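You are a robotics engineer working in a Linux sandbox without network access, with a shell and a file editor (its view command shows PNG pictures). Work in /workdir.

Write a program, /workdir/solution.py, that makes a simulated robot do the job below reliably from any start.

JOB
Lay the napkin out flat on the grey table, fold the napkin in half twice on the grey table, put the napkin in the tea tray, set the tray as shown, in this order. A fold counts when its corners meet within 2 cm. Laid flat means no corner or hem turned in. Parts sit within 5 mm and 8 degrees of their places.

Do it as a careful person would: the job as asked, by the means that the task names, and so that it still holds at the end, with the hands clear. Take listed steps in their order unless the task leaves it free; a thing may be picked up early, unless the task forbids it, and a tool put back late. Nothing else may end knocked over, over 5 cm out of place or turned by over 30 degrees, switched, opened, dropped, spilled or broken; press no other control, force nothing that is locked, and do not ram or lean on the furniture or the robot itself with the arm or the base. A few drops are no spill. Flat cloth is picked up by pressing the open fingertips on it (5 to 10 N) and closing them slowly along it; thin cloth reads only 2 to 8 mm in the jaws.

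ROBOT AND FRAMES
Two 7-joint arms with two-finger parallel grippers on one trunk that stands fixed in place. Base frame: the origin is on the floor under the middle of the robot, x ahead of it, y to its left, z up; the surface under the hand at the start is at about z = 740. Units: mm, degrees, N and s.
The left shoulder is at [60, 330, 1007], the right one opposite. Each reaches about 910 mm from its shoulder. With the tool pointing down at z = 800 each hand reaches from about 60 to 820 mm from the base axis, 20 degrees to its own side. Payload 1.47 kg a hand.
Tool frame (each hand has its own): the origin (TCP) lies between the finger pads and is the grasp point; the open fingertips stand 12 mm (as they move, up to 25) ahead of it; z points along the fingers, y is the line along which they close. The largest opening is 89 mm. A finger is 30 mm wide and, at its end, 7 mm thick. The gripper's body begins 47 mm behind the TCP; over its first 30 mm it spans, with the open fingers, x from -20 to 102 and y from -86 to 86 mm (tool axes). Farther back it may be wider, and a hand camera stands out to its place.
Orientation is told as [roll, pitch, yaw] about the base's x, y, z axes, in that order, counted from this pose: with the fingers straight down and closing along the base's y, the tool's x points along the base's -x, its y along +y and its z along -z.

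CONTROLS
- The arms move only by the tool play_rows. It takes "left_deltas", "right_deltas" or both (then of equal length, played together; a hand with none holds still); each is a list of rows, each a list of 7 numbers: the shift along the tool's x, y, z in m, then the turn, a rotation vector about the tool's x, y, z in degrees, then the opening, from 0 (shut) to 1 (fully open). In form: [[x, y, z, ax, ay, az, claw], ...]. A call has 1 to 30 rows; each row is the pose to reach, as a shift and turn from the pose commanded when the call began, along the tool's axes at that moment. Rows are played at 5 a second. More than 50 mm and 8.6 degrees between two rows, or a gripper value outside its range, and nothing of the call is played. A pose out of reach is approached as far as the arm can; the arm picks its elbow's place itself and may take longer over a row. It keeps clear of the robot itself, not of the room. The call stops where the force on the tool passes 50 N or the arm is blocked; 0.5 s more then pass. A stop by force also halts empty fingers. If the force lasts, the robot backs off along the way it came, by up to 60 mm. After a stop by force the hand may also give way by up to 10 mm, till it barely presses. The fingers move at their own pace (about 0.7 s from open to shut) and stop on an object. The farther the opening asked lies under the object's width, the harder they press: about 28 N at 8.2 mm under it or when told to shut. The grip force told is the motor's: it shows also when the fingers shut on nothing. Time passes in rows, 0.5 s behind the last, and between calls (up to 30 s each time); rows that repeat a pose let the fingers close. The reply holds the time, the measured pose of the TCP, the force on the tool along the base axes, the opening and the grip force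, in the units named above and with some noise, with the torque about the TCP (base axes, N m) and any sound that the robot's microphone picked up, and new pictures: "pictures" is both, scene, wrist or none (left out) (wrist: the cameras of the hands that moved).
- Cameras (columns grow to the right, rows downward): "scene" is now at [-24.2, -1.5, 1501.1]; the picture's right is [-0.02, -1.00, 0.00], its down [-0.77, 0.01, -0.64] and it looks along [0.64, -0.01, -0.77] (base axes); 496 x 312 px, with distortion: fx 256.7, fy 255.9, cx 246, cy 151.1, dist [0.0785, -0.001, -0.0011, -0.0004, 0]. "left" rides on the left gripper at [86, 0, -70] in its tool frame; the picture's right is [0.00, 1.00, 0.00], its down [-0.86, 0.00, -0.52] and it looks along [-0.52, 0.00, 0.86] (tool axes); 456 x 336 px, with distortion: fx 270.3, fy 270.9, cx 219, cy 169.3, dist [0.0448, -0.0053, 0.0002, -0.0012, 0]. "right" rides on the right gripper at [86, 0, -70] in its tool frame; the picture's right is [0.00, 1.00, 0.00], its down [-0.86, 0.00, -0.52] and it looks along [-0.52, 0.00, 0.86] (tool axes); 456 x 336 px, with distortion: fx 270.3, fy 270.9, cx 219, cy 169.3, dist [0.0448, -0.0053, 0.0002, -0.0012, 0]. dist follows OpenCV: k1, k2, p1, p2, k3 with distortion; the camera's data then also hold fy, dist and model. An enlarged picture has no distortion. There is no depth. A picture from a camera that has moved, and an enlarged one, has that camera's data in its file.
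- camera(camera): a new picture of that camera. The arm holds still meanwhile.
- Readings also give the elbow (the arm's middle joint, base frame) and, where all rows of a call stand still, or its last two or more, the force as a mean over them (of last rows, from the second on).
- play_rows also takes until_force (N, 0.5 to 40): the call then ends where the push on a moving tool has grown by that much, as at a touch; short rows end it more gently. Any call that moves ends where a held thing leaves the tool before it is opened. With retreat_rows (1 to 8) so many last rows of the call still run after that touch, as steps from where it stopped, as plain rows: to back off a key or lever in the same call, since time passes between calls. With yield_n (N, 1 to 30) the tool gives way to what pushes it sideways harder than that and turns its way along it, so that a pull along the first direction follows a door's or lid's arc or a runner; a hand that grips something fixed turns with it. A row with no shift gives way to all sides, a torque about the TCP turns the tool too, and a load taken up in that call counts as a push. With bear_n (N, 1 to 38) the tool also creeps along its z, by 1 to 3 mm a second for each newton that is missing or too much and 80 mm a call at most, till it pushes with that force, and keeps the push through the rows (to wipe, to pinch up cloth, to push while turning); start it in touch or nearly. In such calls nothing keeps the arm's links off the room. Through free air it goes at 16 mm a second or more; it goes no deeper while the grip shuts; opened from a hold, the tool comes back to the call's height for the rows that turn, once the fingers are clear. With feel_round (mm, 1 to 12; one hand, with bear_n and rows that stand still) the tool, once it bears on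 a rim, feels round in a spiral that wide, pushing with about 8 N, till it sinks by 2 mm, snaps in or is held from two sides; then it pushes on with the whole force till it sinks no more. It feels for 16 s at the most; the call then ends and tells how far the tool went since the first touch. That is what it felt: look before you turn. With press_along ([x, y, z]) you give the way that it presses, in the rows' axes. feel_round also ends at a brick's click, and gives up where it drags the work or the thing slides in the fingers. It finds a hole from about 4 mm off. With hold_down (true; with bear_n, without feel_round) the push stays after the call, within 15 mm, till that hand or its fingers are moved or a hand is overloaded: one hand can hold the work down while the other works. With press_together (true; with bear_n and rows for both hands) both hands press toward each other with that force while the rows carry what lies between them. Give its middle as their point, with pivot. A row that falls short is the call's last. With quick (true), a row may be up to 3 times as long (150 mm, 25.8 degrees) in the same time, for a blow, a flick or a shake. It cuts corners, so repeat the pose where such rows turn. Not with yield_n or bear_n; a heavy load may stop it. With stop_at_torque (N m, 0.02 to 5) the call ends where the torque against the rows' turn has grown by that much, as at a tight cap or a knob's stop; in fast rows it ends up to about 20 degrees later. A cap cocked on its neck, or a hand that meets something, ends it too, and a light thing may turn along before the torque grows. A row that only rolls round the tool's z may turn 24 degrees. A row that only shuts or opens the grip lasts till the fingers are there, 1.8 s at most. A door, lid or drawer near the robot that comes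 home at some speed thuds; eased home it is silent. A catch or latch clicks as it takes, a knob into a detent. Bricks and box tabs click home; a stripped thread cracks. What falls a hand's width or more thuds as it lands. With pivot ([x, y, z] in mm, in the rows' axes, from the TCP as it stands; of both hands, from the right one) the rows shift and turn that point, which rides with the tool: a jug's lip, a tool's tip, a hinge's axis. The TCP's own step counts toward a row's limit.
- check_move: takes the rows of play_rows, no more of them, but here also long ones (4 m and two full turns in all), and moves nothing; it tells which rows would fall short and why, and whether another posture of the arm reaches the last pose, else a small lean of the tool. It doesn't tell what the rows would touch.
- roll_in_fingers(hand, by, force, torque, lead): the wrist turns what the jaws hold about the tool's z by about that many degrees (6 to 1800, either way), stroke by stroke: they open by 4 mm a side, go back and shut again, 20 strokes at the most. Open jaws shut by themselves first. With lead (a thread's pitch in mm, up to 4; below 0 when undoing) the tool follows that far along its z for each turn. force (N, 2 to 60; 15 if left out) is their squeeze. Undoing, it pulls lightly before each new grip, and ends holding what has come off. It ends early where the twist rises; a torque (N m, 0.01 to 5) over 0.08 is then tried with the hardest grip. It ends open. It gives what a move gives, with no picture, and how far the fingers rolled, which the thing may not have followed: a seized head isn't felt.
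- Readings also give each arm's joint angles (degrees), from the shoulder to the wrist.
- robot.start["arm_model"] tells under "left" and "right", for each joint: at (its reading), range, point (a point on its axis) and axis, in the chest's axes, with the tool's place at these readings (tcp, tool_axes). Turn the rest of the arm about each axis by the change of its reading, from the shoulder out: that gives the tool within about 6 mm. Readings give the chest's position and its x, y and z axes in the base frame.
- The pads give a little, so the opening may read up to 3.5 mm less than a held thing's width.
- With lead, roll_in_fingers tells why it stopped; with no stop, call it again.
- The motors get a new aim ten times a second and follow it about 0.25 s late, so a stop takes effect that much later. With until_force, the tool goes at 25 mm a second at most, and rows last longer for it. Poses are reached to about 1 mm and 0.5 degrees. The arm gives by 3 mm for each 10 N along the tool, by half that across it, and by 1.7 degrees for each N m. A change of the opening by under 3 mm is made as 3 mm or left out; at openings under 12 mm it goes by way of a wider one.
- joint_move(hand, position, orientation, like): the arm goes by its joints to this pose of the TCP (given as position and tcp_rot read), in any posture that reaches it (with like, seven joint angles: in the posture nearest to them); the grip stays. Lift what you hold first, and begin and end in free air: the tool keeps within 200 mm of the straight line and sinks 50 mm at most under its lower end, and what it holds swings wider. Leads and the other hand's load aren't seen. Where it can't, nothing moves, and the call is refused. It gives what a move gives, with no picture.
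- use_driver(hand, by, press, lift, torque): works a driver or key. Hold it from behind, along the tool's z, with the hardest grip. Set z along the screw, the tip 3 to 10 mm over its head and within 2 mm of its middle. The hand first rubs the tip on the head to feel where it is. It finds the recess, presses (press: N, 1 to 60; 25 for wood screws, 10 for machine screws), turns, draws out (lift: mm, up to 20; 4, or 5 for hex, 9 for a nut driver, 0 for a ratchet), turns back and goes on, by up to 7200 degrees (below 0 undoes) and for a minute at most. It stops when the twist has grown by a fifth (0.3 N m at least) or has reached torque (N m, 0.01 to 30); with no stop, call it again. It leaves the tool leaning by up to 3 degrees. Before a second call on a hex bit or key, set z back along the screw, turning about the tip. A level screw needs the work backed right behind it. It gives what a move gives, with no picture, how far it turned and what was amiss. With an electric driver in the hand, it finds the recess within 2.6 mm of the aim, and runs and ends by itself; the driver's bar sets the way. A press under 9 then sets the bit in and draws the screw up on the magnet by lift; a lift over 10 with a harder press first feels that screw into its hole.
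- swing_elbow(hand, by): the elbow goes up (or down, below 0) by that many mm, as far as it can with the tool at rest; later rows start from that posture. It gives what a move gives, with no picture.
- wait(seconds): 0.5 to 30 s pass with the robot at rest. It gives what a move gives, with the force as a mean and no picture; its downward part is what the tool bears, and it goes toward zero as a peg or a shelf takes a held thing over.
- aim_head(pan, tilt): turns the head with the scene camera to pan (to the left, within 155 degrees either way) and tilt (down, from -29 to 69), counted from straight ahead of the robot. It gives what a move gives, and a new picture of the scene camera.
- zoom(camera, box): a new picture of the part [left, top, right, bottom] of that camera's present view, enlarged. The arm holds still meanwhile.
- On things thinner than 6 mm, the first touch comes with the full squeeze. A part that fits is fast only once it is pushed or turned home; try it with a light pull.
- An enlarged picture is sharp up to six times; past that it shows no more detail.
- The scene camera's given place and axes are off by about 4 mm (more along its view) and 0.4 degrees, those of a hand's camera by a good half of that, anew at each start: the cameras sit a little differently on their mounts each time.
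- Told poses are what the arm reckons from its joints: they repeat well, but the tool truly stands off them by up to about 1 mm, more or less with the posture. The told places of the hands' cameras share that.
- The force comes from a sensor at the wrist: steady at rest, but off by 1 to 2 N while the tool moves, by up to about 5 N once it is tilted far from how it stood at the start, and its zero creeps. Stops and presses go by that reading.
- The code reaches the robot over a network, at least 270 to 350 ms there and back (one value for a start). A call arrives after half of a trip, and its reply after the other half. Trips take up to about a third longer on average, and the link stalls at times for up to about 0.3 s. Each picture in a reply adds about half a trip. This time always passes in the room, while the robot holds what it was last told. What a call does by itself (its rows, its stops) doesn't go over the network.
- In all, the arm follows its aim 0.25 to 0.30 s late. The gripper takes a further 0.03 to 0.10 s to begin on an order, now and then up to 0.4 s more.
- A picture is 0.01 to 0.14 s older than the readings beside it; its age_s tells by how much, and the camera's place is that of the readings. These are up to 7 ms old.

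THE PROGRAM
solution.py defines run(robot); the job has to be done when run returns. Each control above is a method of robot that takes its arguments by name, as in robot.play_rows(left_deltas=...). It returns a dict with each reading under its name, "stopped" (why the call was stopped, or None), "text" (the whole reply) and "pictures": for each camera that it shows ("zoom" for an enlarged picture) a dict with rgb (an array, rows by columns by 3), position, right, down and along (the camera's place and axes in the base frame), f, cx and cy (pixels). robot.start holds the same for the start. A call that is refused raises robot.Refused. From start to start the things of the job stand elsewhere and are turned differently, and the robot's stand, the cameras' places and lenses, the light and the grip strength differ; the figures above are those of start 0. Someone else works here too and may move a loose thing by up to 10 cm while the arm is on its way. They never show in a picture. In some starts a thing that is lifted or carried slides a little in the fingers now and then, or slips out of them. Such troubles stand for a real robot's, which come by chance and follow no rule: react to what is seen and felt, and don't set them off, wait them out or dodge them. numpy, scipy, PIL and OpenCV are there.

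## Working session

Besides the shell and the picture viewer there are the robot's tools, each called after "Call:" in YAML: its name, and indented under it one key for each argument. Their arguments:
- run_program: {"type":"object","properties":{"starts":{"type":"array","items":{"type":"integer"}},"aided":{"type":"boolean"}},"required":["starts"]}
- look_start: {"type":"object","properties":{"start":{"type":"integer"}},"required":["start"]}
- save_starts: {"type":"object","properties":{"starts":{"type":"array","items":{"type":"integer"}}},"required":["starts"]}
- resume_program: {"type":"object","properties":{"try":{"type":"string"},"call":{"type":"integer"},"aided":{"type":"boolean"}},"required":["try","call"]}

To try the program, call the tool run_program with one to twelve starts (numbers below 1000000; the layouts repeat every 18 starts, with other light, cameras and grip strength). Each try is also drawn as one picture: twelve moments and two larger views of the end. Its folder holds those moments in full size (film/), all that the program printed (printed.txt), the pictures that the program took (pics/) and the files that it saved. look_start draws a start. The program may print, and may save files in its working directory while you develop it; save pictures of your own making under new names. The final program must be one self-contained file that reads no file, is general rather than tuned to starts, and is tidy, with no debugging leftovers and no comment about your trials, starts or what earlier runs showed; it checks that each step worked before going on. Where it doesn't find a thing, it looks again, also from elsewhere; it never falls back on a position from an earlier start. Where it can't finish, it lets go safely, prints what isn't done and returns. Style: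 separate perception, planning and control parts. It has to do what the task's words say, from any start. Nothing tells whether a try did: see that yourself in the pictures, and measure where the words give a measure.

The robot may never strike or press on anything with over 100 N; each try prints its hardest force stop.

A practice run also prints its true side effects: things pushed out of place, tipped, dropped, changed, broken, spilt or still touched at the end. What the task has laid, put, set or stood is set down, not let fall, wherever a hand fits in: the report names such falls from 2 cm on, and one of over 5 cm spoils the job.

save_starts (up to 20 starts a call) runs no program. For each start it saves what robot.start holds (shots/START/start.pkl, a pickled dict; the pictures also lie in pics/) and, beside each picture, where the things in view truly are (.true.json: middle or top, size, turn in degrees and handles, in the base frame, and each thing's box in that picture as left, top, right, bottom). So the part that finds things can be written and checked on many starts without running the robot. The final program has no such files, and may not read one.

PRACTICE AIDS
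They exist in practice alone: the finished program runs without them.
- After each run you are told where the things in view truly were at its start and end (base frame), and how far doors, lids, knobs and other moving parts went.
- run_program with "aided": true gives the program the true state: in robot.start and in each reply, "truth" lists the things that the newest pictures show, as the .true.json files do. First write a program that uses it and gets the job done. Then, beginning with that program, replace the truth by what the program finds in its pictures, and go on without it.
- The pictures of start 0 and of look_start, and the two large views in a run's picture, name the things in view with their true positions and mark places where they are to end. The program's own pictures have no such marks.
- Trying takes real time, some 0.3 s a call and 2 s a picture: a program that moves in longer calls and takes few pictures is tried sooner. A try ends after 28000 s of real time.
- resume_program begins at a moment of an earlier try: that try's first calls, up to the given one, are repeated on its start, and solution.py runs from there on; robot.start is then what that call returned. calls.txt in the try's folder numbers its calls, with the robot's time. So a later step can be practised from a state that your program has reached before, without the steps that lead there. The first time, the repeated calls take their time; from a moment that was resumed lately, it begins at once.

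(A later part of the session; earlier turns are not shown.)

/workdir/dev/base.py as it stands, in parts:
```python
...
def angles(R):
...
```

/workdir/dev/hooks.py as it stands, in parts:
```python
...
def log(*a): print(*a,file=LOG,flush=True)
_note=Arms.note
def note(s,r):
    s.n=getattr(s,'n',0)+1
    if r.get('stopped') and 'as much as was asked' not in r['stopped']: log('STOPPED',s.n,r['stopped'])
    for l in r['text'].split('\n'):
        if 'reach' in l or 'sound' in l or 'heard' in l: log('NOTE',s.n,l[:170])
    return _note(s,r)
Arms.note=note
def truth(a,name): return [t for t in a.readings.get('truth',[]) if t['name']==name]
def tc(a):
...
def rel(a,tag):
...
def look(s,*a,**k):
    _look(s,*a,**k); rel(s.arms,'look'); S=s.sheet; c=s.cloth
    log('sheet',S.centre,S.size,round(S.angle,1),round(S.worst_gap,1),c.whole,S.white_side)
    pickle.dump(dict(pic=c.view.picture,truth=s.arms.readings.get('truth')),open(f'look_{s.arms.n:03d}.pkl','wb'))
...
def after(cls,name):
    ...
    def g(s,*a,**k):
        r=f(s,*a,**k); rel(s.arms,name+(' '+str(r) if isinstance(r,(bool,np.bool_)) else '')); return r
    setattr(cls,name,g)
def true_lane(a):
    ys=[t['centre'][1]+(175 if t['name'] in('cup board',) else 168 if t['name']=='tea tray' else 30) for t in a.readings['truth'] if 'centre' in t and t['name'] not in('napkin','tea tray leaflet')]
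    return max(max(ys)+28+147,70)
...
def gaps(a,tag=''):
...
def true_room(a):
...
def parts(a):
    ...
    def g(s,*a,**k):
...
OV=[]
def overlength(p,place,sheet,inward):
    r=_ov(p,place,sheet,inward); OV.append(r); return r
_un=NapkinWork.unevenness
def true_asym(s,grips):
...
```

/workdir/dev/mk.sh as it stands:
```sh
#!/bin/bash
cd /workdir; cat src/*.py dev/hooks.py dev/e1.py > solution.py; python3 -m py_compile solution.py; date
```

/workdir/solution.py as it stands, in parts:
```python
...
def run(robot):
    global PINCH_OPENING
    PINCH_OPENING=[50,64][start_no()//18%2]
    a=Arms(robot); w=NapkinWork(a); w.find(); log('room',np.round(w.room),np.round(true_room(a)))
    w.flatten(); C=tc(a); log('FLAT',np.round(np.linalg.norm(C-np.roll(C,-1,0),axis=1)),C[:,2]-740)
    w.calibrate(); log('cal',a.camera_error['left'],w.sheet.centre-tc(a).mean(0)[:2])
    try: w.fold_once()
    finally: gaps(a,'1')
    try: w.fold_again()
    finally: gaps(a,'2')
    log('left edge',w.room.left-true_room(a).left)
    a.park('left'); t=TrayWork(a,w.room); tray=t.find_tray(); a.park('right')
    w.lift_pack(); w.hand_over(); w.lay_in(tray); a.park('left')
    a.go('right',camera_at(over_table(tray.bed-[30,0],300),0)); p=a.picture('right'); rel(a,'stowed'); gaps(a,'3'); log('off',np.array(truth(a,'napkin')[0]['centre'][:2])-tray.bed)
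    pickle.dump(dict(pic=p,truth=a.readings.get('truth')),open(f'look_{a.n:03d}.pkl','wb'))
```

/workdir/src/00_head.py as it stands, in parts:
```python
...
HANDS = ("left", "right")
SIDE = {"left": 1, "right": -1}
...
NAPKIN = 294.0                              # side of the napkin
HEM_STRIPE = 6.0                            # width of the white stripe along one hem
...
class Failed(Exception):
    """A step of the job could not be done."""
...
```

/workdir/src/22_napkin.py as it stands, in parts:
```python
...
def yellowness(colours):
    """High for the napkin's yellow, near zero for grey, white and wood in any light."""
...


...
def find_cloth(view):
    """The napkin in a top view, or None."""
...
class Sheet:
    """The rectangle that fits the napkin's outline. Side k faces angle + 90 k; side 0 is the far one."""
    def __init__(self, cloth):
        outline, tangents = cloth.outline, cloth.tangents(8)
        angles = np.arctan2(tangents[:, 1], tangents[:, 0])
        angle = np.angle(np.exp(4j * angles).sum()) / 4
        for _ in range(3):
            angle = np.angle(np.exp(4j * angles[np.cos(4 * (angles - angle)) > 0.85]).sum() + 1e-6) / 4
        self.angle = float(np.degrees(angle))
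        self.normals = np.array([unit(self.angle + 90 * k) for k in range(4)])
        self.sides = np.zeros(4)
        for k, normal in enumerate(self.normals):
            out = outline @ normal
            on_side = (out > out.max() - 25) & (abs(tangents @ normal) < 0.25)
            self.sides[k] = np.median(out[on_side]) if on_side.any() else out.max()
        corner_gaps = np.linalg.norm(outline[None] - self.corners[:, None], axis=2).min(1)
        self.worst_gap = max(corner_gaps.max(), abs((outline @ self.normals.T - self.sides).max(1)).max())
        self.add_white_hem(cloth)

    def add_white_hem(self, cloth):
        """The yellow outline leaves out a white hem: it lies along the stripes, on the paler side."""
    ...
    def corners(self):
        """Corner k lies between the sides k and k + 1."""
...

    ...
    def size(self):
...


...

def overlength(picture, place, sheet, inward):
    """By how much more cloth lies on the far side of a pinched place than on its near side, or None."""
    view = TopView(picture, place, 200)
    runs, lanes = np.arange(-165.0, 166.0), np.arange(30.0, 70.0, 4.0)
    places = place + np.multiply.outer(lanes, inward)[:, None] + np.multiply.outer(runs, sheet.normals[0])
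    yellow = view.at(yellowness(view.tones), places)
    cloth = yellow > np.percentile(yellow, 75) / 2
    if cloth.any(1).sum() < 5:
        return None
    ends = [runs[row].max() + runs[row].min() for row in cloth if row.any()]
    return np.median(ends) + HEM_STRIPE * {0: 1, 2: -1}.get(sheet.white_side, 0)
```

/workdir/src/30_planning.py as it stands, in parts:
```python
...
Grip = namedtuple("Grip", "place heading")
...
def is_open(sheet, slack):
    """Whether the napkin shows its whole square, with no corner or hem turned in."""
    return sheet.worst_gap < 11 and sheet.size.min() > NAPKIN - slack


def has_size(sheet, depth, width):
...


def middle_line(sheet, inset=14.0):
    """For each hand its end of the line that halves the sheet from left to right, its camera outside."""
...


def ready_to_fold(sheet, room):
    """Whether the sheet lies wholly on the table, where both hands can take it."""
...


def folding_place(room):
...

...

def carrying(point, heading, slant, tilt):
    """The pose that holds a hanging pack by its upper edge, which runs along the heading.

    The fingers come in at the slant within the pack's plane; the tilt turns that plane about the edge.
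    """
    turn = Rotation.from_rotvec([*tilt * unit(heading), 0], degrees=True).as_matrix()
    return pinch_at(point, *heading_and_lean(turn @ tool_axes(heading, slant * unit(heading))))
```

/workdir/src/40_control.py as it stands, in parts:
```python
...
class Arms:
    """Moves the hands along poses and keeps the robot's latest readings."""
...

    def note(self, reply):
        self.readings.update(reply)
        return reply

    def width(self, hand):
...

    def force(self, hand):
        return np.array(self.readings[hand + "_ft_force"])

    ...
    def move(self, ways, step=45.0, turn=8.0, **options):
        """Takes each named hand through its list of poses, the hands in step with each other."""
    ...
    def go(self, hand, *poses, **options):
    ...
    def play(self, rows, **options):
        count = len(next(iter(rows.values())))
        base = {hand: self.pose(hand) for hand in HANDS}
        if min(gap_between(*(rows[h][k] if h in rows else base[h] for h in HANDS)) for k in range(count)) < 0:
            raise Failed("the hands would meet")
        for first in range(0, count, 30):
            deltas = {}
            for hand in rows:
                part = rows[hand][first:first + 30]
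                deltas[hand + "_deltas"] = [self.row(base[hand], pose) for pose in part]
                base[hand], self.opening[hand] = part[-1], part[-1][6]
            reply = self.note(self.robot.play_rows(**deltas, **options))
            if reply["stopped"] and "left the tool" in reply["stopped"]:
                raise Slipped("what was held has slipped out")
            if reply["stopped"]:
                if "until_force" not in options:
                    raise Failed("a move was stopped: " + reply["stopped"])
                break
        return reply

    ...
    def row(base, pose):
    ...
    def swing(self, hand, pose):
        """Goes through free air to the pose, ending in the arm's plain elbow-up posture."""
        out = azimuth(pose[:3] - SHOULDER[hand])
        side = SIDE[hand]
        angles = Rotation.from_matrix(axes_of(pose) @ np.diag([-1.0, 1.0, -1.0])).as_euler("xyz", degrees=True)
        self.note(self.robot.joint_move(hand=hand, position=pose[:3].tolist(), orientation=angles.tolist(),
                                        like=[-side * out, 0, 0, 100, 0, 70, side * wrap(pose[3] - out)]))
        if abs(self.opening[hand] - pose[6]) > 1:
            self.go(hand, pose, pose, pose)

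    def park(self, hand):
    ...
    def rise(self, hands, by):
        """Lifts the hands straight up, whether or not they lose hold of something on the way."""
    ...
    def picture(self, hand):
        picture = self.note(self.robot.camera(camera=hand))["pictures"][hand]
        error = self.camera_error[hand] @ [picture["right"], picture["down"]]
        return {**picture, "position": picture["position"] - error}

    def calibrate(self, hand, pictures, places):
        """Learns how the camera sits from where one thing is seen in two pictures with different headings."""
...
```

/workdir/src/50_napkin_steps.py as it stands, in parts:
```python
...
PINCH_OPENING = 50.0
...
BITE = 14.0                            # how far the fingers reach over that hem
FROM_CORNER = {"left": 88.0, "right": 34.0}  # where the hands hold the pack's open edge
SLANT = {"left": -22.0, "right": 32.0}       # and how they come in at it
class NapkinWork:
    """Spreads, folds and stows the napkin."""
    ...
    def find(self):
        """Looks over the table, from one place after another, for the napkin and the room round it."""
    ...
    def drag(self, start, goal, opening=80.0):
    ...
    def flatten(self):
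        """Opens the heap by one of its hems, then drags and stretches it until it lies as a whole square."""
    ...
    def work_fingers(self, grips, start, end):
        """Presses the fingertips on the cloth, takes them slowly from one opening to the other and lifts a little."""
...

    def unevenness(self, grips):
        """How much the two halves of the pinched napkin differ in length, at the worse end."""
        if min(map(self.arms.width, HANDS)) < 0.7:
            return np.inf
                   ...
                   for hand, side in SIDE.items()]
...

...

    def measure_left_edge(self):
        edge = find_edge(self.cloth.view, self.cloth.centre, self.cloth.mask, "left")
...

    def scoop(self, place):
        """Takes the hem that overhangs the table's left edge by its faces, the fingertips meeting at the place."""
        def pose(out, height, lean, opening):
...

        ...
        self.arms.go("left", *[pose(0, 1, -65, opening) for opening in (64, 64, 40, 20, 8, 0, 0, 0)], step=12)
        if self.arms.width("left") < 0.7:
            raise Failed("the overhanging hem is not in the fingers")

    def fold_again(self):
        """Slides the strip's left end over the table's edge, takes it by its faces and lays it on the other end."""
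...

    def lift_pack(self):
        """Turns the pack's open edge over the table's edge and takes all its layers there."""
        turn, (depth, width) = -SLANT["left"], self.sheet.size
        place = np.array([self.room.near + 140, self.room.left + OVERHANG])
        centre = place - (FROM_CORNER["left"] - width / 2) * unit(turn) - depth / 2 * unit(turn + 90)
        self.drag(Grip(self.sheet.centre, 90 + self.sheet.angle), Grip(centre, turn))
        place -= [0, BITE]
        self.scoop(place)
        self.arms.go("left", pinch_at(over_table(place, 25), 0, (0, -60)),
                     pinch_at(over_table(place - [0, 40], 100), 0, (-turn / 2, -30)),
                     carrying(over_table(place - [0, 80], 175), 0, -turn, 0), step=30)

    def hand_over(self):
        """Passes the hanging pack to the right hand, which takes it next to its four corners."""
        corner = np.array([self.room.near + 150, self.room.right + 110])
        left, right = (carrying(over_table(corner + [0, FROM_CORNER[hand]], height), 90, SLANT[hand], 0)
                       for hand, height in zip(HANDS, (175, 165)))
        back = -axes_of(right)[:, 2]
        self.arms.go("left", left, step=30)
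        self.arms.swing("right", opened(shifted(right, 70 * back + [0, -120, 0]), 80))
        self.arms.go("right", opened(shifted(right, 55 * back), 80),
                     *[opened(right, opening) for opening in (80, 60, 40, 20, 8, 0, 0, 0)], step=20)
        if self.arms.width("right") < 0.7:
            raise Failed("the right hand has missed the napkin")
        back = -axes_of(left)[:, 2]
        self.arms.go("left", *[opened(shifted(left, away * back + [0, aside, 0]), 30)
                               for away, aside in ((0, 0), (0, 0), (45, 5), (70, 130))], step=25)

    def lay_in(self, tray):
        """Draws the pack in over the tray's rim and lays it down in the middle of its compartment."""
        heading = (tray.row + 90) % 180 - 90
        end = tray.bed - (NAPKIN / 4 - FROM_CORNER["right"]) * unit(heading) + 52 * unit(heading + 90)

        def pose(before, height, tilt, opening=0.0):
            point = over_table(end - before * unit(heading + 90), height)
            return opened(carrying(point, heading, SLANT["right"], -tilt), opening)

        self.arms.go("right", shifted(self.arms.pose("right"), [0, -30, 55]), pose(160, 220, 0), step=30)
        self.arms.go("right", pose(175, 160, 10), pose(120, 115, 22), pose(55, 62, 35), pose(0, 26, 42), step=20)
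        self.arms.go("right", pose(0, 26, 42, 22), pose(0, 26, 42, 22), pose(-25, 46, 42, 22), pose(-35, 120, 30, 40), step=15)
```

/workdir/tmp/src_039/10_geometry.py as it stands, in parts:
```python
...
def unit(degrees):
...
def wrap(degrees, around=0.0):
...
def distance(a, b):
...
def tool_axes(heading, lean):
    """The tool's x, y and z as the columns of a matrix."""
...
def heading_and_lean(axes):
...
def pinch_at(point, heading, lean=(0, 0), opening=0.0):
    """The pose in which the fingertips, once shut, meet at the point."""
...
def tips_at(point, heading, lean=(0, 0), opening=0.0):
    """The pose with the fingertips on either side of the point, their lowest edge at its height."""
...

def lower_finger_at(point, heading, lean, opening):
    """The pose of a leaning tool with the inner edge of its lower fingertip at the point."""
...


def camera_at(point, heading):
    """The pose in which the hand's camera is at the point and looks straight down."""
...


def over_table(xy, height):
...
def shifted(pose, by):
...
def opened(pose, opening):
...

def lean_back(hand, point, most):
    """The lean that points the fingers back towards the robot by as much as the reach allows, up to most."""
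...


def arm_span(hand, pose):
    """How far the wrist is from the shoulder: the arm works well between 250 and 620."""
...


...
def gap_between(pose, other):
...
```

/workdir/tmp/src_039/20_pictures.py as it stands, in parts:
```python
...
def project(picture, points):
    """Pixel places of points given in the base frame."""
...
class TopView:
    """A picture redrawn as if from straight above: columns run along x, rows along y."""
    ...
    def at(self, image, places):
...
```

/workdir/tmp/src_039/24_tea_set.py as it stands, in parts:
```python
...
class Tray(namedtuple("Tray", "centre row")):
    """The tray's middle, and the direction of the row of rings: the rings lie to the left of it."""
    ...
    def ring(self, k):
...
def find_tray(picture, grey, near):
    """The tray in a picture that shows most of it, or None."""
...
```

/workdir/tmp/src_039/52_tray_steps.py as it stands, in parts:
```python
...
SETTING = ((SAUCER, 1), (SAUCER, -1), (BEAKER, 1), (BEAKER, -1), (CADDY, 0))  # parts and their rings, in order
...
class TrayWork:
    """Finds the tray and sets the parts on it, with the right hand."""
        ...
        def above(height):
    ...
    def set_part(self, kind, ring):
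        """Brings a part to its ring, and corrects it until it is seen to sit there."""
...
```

```bash
cd /workdir && cp -r src tmp/src_042 && python3 - <<'E'
import re
def sub(f,a,b):
    t=open(f).read(); assert t.count(a)==1,(f,a,t.count(a)); open(f,'w').write(t.replace(a,b))
def cut(f,a,b,new):
    t=open(f).read(); i=t.index(a); j=t.index(b,i) if b else len(t); open(f,'w').write(t[:i]+new+t[j:])
f='src/10_geometry.py'
cut(f,'def lower_finger_at','def camera_at','')
cut(f,'def lean_back','def arm_span','')
f='src/22_napkin.py'
sub(f,'''        self.add_white_hem(cloth)

''','''        self.bluntness = [self.missing_tip(outline, k) for k in range(4)]
        self.add_white_hem(cloth)

    def missing_tip(self, outline, k):
        """By how much corner k falls short of the point where the two hems beside it would meet."""
        inside = (self.corners[k] - outline) @ self.normals[[k, (k + 1) % 4]].T
        hems = [inside[(along > 32) & (along < 75) & (across < 28), i] for i, (across, along)
                in enumerate((inside.T, inside.T[::-1]))]
        return (inside.sum(1).min() - sum(np.median(hem) if len(hem) else 0 for hem in hems)) / np.sqrt(2)

''')
cut(f,'def overlength',None,'''def overlength(picture, place, sheet, inward):
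    """By how much more cloth lies on the far side of a pinched place than on its near side, or None."""
    view = TopView(picture, place, 200)
    runs, lanes = np.arange(45.0, 170.0), np.multiply.outer(np.arange(50.0, 75.0, 4.0), inward)
    lengths = []
    for way in (sheet.normals[0], sheet.normals[2]):
        yellow = view.at(yellowness(view.tones), place + lanes[:, None] + np.multiply.outer(runs, way))
        cloth = np.pad(yellow > np.percentile(yellow[:, :50], 70) / 2, ((0, 0), (20, 20)))
        cloth = ndimage.binary_closing(cloth, np.ones((1, 13)))[:, 20:]
        lengths.append(np.median([row.argmax() + row[row.argmax():].argmin() for row in cloth]))
    if min(lengths) < 30:
        return None
    return lengths[0] - lengths[1] + HEM_STRIPE * {0: 1, 2: -1}.get(sheet.white_side, 0)


''')
f='src/30_planning.py'
sub(f,'return sheet.worst_gap < 11 and sheet.size.min() > NAPKIN - slack','return sheet.worst_gap < 11 and max(sheet.bluntness) < 9 and sheet.size.min() > NAPKIN - slack')
cut(f,'def carrying',None,'''def leaning_back(hand, point, heading, most):
    """The pinch whose fingers point back towards the robot by as much as the reach allows, up to most."""
    poses = (pinch_at(point, heading, (lean, 0)) for lean in np.arange(-most, 45, 2.5))
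    return next((pose for pose in poses if arm_span(hand, pose) < 625), pinch_at(point, heading, (45, 0)))


def carrying(point, heading, slant, tilt=0.0):
    """The pose that holds a hanging pack by its upper edge, which runs along the heading.

    The fingers come in at the slant within the pack's plane; the tilt turns that plane about the edge.
    """
    turn = Rotation.from_rotvec([*tilt * unit(heading), 0], degrees=True).as_matrix()
    return pinch_at(point, *heading_and_lean(turn @ tool_axes(heading, slant * unit(heading))))


def way_into(tray):
    """The right hand's poses that draw a hanging pack over the rings and lay it in its compartment."""
    heading = (tray.row + 90) % 180 - 90
    path = ((150, 230, 0), (130, 165, 15), (70, 125, 25), (0, 65, 40), (-48, 26, 45))
    for slant in range(0, 31, 3):
        poses = [carrying(over_table(tray.bed + run * unit(heading + 90), height), heading, slant, tilt)
                 for run, height, tilt in path]
        if max(arm_span("right", pose) for pose in poses) < 625:
            break
    return poses


''')
f='src/40_control.py'
sub(f,'''    def note(self, reply):
        self.readings.update(reply)
        return reply
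''','''    def call(self, control, **arguments):
        try:
            reply = getattr(self.robot, control)(**arguments)
        except self.robot.Refused as refusal:
            raise Failed(f"the robot refused a move: {refusal}") from None
        self.readings.update(reply)
        return reply
''')
sub(f,'self.note(self.robot.play_rows(**deltas, **options))','self.call("play_rows", **deltas, **options)')
sub(f,'''        self.note(self.robot.joint_move(hand=hand, position=pose[:3].tolist(), orientation=angles.tolist(),
                                        like=[-side * out, 0, 0, 100, 0, 70, side * wrap(pose[3] - out)]))''','''        self.call("joint_move", hand=hand, position=pose[:3].tolist(), orientation=angles.tolist(),
                  like=[-side * out, 0, 0, 100, 0, 70, side * wrap(pose[3] - out)])''')
sub(f,'self.note(self.robot.camera(camera=hand))','self.call("camera", camera=hand)')
sub(f,'''    def force(self, hand):''','''    def holds(self, hand):
        return self.width(hand) > self.opening[hand] + 0.7 and self.readings[hand + "_grip_force"] > 5

    def force(self, hand):''')
f='src/50_napkin_steps.py'
cut(f,'FROM_CORNER = ','\n\nclass','''CORNER_BITE = 30.0                     # how far they reach over the pack's closed corner
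''')
cut(f,'    def unevenness','    def measure_left_edge','''    def overlengths(self, grips):
        """For each hand, by how much the far half of the pinched napkin is the longer. None if the pinch has missed."""
        if not all(map(self.arms.holds, HANDS)):
            return None
        lengths = [overlength(self.arms.picture(hand), grips[hand].place, self.sheet, -side * self.sheet.normals[1])
                   for hand, side in SIDE.items()]
        return None if None in lengths else np.mean(lengths) + 1.5 * (lengths - np.mean(lengths))

    def pinch_middle(self):
        """Pinches both ends of the middle line; where a fingertip has slipped, smooths the cloth and starts again."""
        aims = np.zeros(2)
        for count, allowed in enumerate((8, 9, 10, 11, 12, 14)):
            grips = {hand: grip._replace(place=grip.place + aim * self.sheet.normals[0])
                     for aim, (hand, grip) in zip(aims, middle_line(self.sheet).items())}
            self.arms.move({h: [tips_at(over_table(grip.place, 130), grip.heading, opening=PINCH_OPENING)]
                            for h, grip in grips.items()})
            self.work_fingers(grips, PINCH_OPENING, 0)
            lengths = self.overlengths(grips)
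            if lengths is not None and abs(lengths).max() < allowed:
                return grips
            if lengths is not None and count:
                aims = np.clip(aims + 0.35 * lengths, -12, 12)
            self.work_fingers(grips, 0, 75)
            self.arms.rise(HANDS, 80)
            self.look(self.sheet.centre)
            if not ready_to_fold(self.sheet, self.room) or not has_size(self.sheet, NAPKIN, NAPKIN):
                break
        raise Failed("the napkin could not be pinched at its middle")

    def fold_once(self):
        """Lifts the flat napkin by its middle line and draws it, doubled, back onto the table over the near edge."""
        grips = self.pinch_middle()
        half = distance(grips["left"].place, grips["right"].place) / 2
        edge = np.array([self.room.near, folding_place(self.room)[1]])

        def pose(hand, centre, height, turn, back):
            point = over_table(centre + SIDE[hand] * half * unit(turn + 90), height)
            return leaning_back(hand, point, turn + 90 * SIDE[hand], back)

        path = ((-55, 150, 10), (-55, 80, 28), (10, 60, 28), (90, 35, 24), (160, 12, 18), (185, 10, 18))
        ways = {hand: [pose(hand, self.sheet.centre - [40, 0], 150, self.sheet.angle, 0)]
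                + [pose(hand, edge + [run, 0], height, 0, back) for run, height, back in path] for hand in HANDS}
        self.arms.move(ways, step=20, turn=4)
        release = ((0, 0, 12), (4, 0, 24), (14, 1, 28), (34, 10, 28), (40, 35, 28), (-10, 110, 40))
        self.arms.move({h: [opened(shifted(ways[h][-1], [on, 0, up]), opening) for on, up, opening in release]
                        for h in HANDS}, step=20)
        self.look(edge + [140, 0])
        if not has_size(self.sheet, NAPKIN / 2, NAPKIN):
            raise Failed("the first fold is not true")

''')
sub(f,'''        if self.arms.width("left") < 0.7:
            raise Failed("the overhanging''','''        if not self.arms.holds("left"):
            raise Failed("the overhanging''')
cut(f,'    def lift_pack',None,'''    def lift_pack(self):
        """Turns the pack's closed corner over the table's edge, takes it there and lifts it, its spine on top."""
        depth, width = self.sheet.size
        corner = np.array([self.room.near + 140, self.room.left + CORNER_BITE + 10])
        self.drag(Grip(self.sheet.centre, self.sheet.angle),
                  Grip(corner - depth / 2 * unit(45) - width / 2 * unit(135), 45))
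        seen = max(self.sheet.corners, key=lambda point: point[1])
        if distance(seen, corner) > 20:
            raise Failed("the pack has not followed the fingers")
        place = np.array([seen[0], self.room.left + 10])
        self.scoop(place)
        self.arms.go("left", pinch_at(over_table(place, 25), 0, (0, -60)),
                     pinch_at(over_table(place - [20, 40], 110), 0, (0, -30)),
                     pinch_at(over_table([min(place[0] - 30, 470), place[1] - 90], 200), 0), step=30)

    def hand_over(self):
        """Passes the hanging pack to the right hand, which takes the middle of its spine from above."""
        middle = np.array([np.clip(self.room.near + 150, 410, 520), self.room.right + 100])
        left = carrying(over_table(middle + [0, 51], 190), 90, -45)
        right = carrying(over_table(middle, 183), -90, 0)
        self.arms.go("left", left, step=30)
        self.arms.swing("right", opened(shifted(right, [0, -120, 70]), 60))
        self.arms.go("right", opened(shifted(right, [0, 0, 55]), 60),
                     *[opened(right, opening) for opening in (60, 40, 20, 8, 0, 0, 0)], step=20)
        if not self.arms.holds("right"):
            raise Failed("the right hand has missed the napkin")
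        self.arms.go("left", *[opened(shifted(left, [0, aside, up]), 30)
                               for aside, up in ((0, 0), (0, 0), (35, 35), (160, 90))], step=25)

    def lay_in(self, tray):
        """Lays the hanging pack in the tray and slips the lower finger out from under it."""
        way = way_into(tray)
        back = -unit(way[0][3] + 90)
        self.arms.go("right", shifted(self.arms.pose("right"), [0, -30, 50]), way[0], step=30)
        self.arms.go("right", *way[1:], step=20)
        self.arms.go("right", *[opened(shifted(way[-1], [*away * back, up]), 22)
                                for away, up in ((0, 0), (0, 0), (28, 22), (30, 100))], step=15)


''')
E
cat > dev/e1.py <<'E'
def look_tray(a,tray):
    a.go('right',camera_at(over_table(tray.bed-[30,0],300),0)); p=a.picture('right'); rel(a,'stowed'); gaps(a,'3'); log('off',np.array(truth(a,'napkin')[0]['centre'][:2])-tray.bed)
    pickle.dump(dict(pic=p,truth=a.readings.get('truth')),open(f'look_{a.n:03d}.pkl','wb'))
def set_tray(a,w):
    w.calibrate(); log('cal',a.camera_error['right'])
    for kind,k in SETTING:
        for i in range(3):
            try: w.set_part(kind,k); break
            except Failed as e:
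                log('FAIL',a.n,e); a.go('right',opened(a.pose('right'),80)); a.rise(['right'],90)
    w.find_tray()
    tr=[t for t in a.readings['truth'] if t['name']=='tea tray' and 'centre' in t][0]; T=Tray(np.array(tr['centre'][:2]),tr['yaw']+90)
    log('END',[(n,round(min(distance(c[:2],T.ring(k)) for k in (-1,0,1)),1),c[2],t) for n,c,t in parts(a)]); gaps(a,'4')
@guarded
def run(robot):
    a=Arms(robot); w=NapkinWork(a); w.find(); log('room',np.round(w.room),np.round(true_room(a)))
    w.flatten(); C=tc(a); log('FLAT',np.round(np.linalg.norm(C-np.roll(C,-1,0),axis=1)),C[:,2]-740)
    w.calibrate(); log('cal',a.camera_error['left'],w.sheet.centre-tc(a).mean(0)[:2])
    try: w.fold_once()
    finally: gaps(a,'1')
    try: w.fold_again()
    finally: gaps(a,'2')
    log('left edge',w.room.left-true_room(a).left)
    a.park('left'); t=TrayWork(a,w.room); tray=t.find_tray(); a.park('right')
    a.scene=a.call('camera',camera='scene')['pictures']['scene']
    w.lift_pack(); w.hand_over(); zoom(a,a.pose('right')[:3]-[0,0,80]); w.lay_in(tray); a.park('left')
    look_tray(a,tray)
    set_tray(a,t)
E
python3 - <<'E'
f='/workdir/dev/hooks.py'; t=open(f).read()
t=t.replace('''_note=Arms.note
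def note(s,r):
    s.n=getattr(s,'n',0)+1
''','''_call=Arms.call
def call(s,c,**k):
    s.n=getattr(s,'n',0)+1
    r=_call(s,c,**k)
''').replace('''    return _note(s,r)
Arms.note=note''','''    return r
Arms.call=call''').replace('NapkinWork.unevenness','NapkinWork.overlengths').replace("round(S.worst_gap,1),c.whole","round(S.worst_gap,1),round(max(S.bluntness),1),c.whole")
t+='''def zoom(a,centre,half=130):
    p=a.scene; c=project(p,np.array(centre,float)); d=np.linalg.norm(np.array(centre)-p['position']); r=half*p['f']/d
    a.call('zoom',camera='scene',box=[int(max(c[0]-1.4*r,0)),int(max(c[1]-r,0)),int(min(c[0]+1.4*r,495)),int(min(c[1]+r,311))])
    log('zoom',a.n,(tc(a)-[0,0,740]).astype(int).tolist())
'''
open(f,'w').write(t)
E
cat > tmp/t6.py <<'E'
exec(open('/workdir/dev/lib.py').read())
# offline checks: overlength, bluntness, spans
for d in sorted(glob.glob('/workdir/runs/042*'))[:5]:
    looks=sorted(int(f[-7:-4]) for f in glob.glob(d+'/look_*.pkl')); pics=sorted(int(f[-7:-4]) for f in glob.glob(d+'/pic_*.pkl'))
    for n in pics:
        if n+1 in pics:
            k=max(l for l in looks if l<n); p=pickle.load(open(d+f'/look_{k:03d}.pkl','rb'))['pic']; S=Sheet(find_cloth(TopView(p,p['position'],380,fingers=True))); g=middle_line(S)
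            print(d[-3:],np.round(S.bluntness),[overlength(pickle.load(open(d+f'/pic_{m:03d}.pkl','rb'))['pic'],g[h].place,S,-SIDE[h]*S.normals[1]) for h,m in zip(HANDS,(n,n+1))])
for near,y in ((260,70),(260,200),(460,150),(460,260)):
    for h in HANDS:
        print(near,y,h,[(round(arm_span(h,p)),round(p[4])) for p in [leaning_back(h,over_table([near+r,y+SIDE[h]*133],z),90*SIDE[h],b) for r,z,b in ((135,150,0),(-55, 150, 10), (-55, 80, 28), (10, 60, 28), (90, 35, 24), (160, 12, 18), (185, 10, 18))]])
print(gap_between(carrying(np.array([450,51,930.]),90,-45),opened(carrying(np.array([450,0,923.]),-90,0),60)),gap_between(opened(carrying(np.array([450,51,930.]),90,-45),30),opened(carrying(np.array([450,0,978.]),-90,0),60)))
E
python3 tmp/t6.py; grep -h "grip_force" -r start0 | head -2; bash dev/mk.sh
```

```text
102 [ 3. -1.  3.  2.] [np.float64(-1.0), np.float64(13.0)]
102 [4. 2. 4. 2.] [np.float64(-2.0), np.float64(6.0)]
107 [-3.  4.  4.  3.] [np.float64(0.0), np.float64(0.0)]
t72 [2. 0. 0. 2.] [np.float64(0.0), np.float64(0.0)]
t72 [4. 0. 2. 3.] [np.float64(7.0), np.float64(11.0)]
t72 [4. 1. 3. 3.] [np.float64(4.0), np.float64(1.0)]
t75 [3. 1. 3. 1.] [np.float64(-1.0), np.float64(-3.0)]
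t76 [ 4.  1. -1.  3.] [np.float64(25.0), np.float64(-5.0)]
t76 [6. 2. 1. 3.] [np.float64(2.0), np.float64(3.0)]
260 70 left [(322, 0), (224, -10), (247, -28), (300, -28), (353, -24), (390, -18), (414, -18)]
260 70 right [(385, 0), (299, -10), (319, -28), (365, -28), (412, -24), (445, -18), (467, -18)]
260 200 left [(302, 0), (202, -10), (224, -28), (279, -28), (335, -24), (373, -18), (398, -18)]
260 200 right [(470, 0), (397, -10), (415, -28), (452, -28), (493, -24), (522, -18), (541, -18)]
460 150 left [(486, 0), (360, -10), (417, -28), (477, -28), (535, -24), (574, -18), (599, -18)]
460 150 right [(583, 0), (476, -10), (522, -28), (573, -28), (624, -24), (616, -8), (617, -3)]
460 260 left [(488, 0), (362, -10), (419, -28), (479, -28), (536, -24), (575, -18), (600, -18)]
460 260 right [(619, 8), (550, -10), (591, -28), (620, -23), (619, -6), (622, 7), (624, 12)]
30.927951038866155 47.584725172836855
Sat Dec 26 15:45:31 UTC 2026
```

```bash
cd /workdir && python3 - <<'E'
def cut(f,a,b,new):
    t=open(f).read(); i=t.index(a); j=t.index(b,i) if b else len(t); open(f,'w').write(t[:i]+new+t[j:])
cut('src/30_planning.py','def leaning_back','def carrying','''def leaning_back(hand, point, heading, by):
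    """The pinch whose fingers point back towards the robot by as near that angle as the arm's reach allows."""
    poses = [pinch_at(point, heading, (change - by, 0)) for change in sorted(np.arange(-30, 60, 2.5), key=abs)]
    return min(poses, key=lambda pose: max(abs(arm_span(hand, pose) - 435) - 190, 0))


''')
E
bash dev/mk.sh
```

```text
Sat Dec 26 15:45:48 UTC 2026
```

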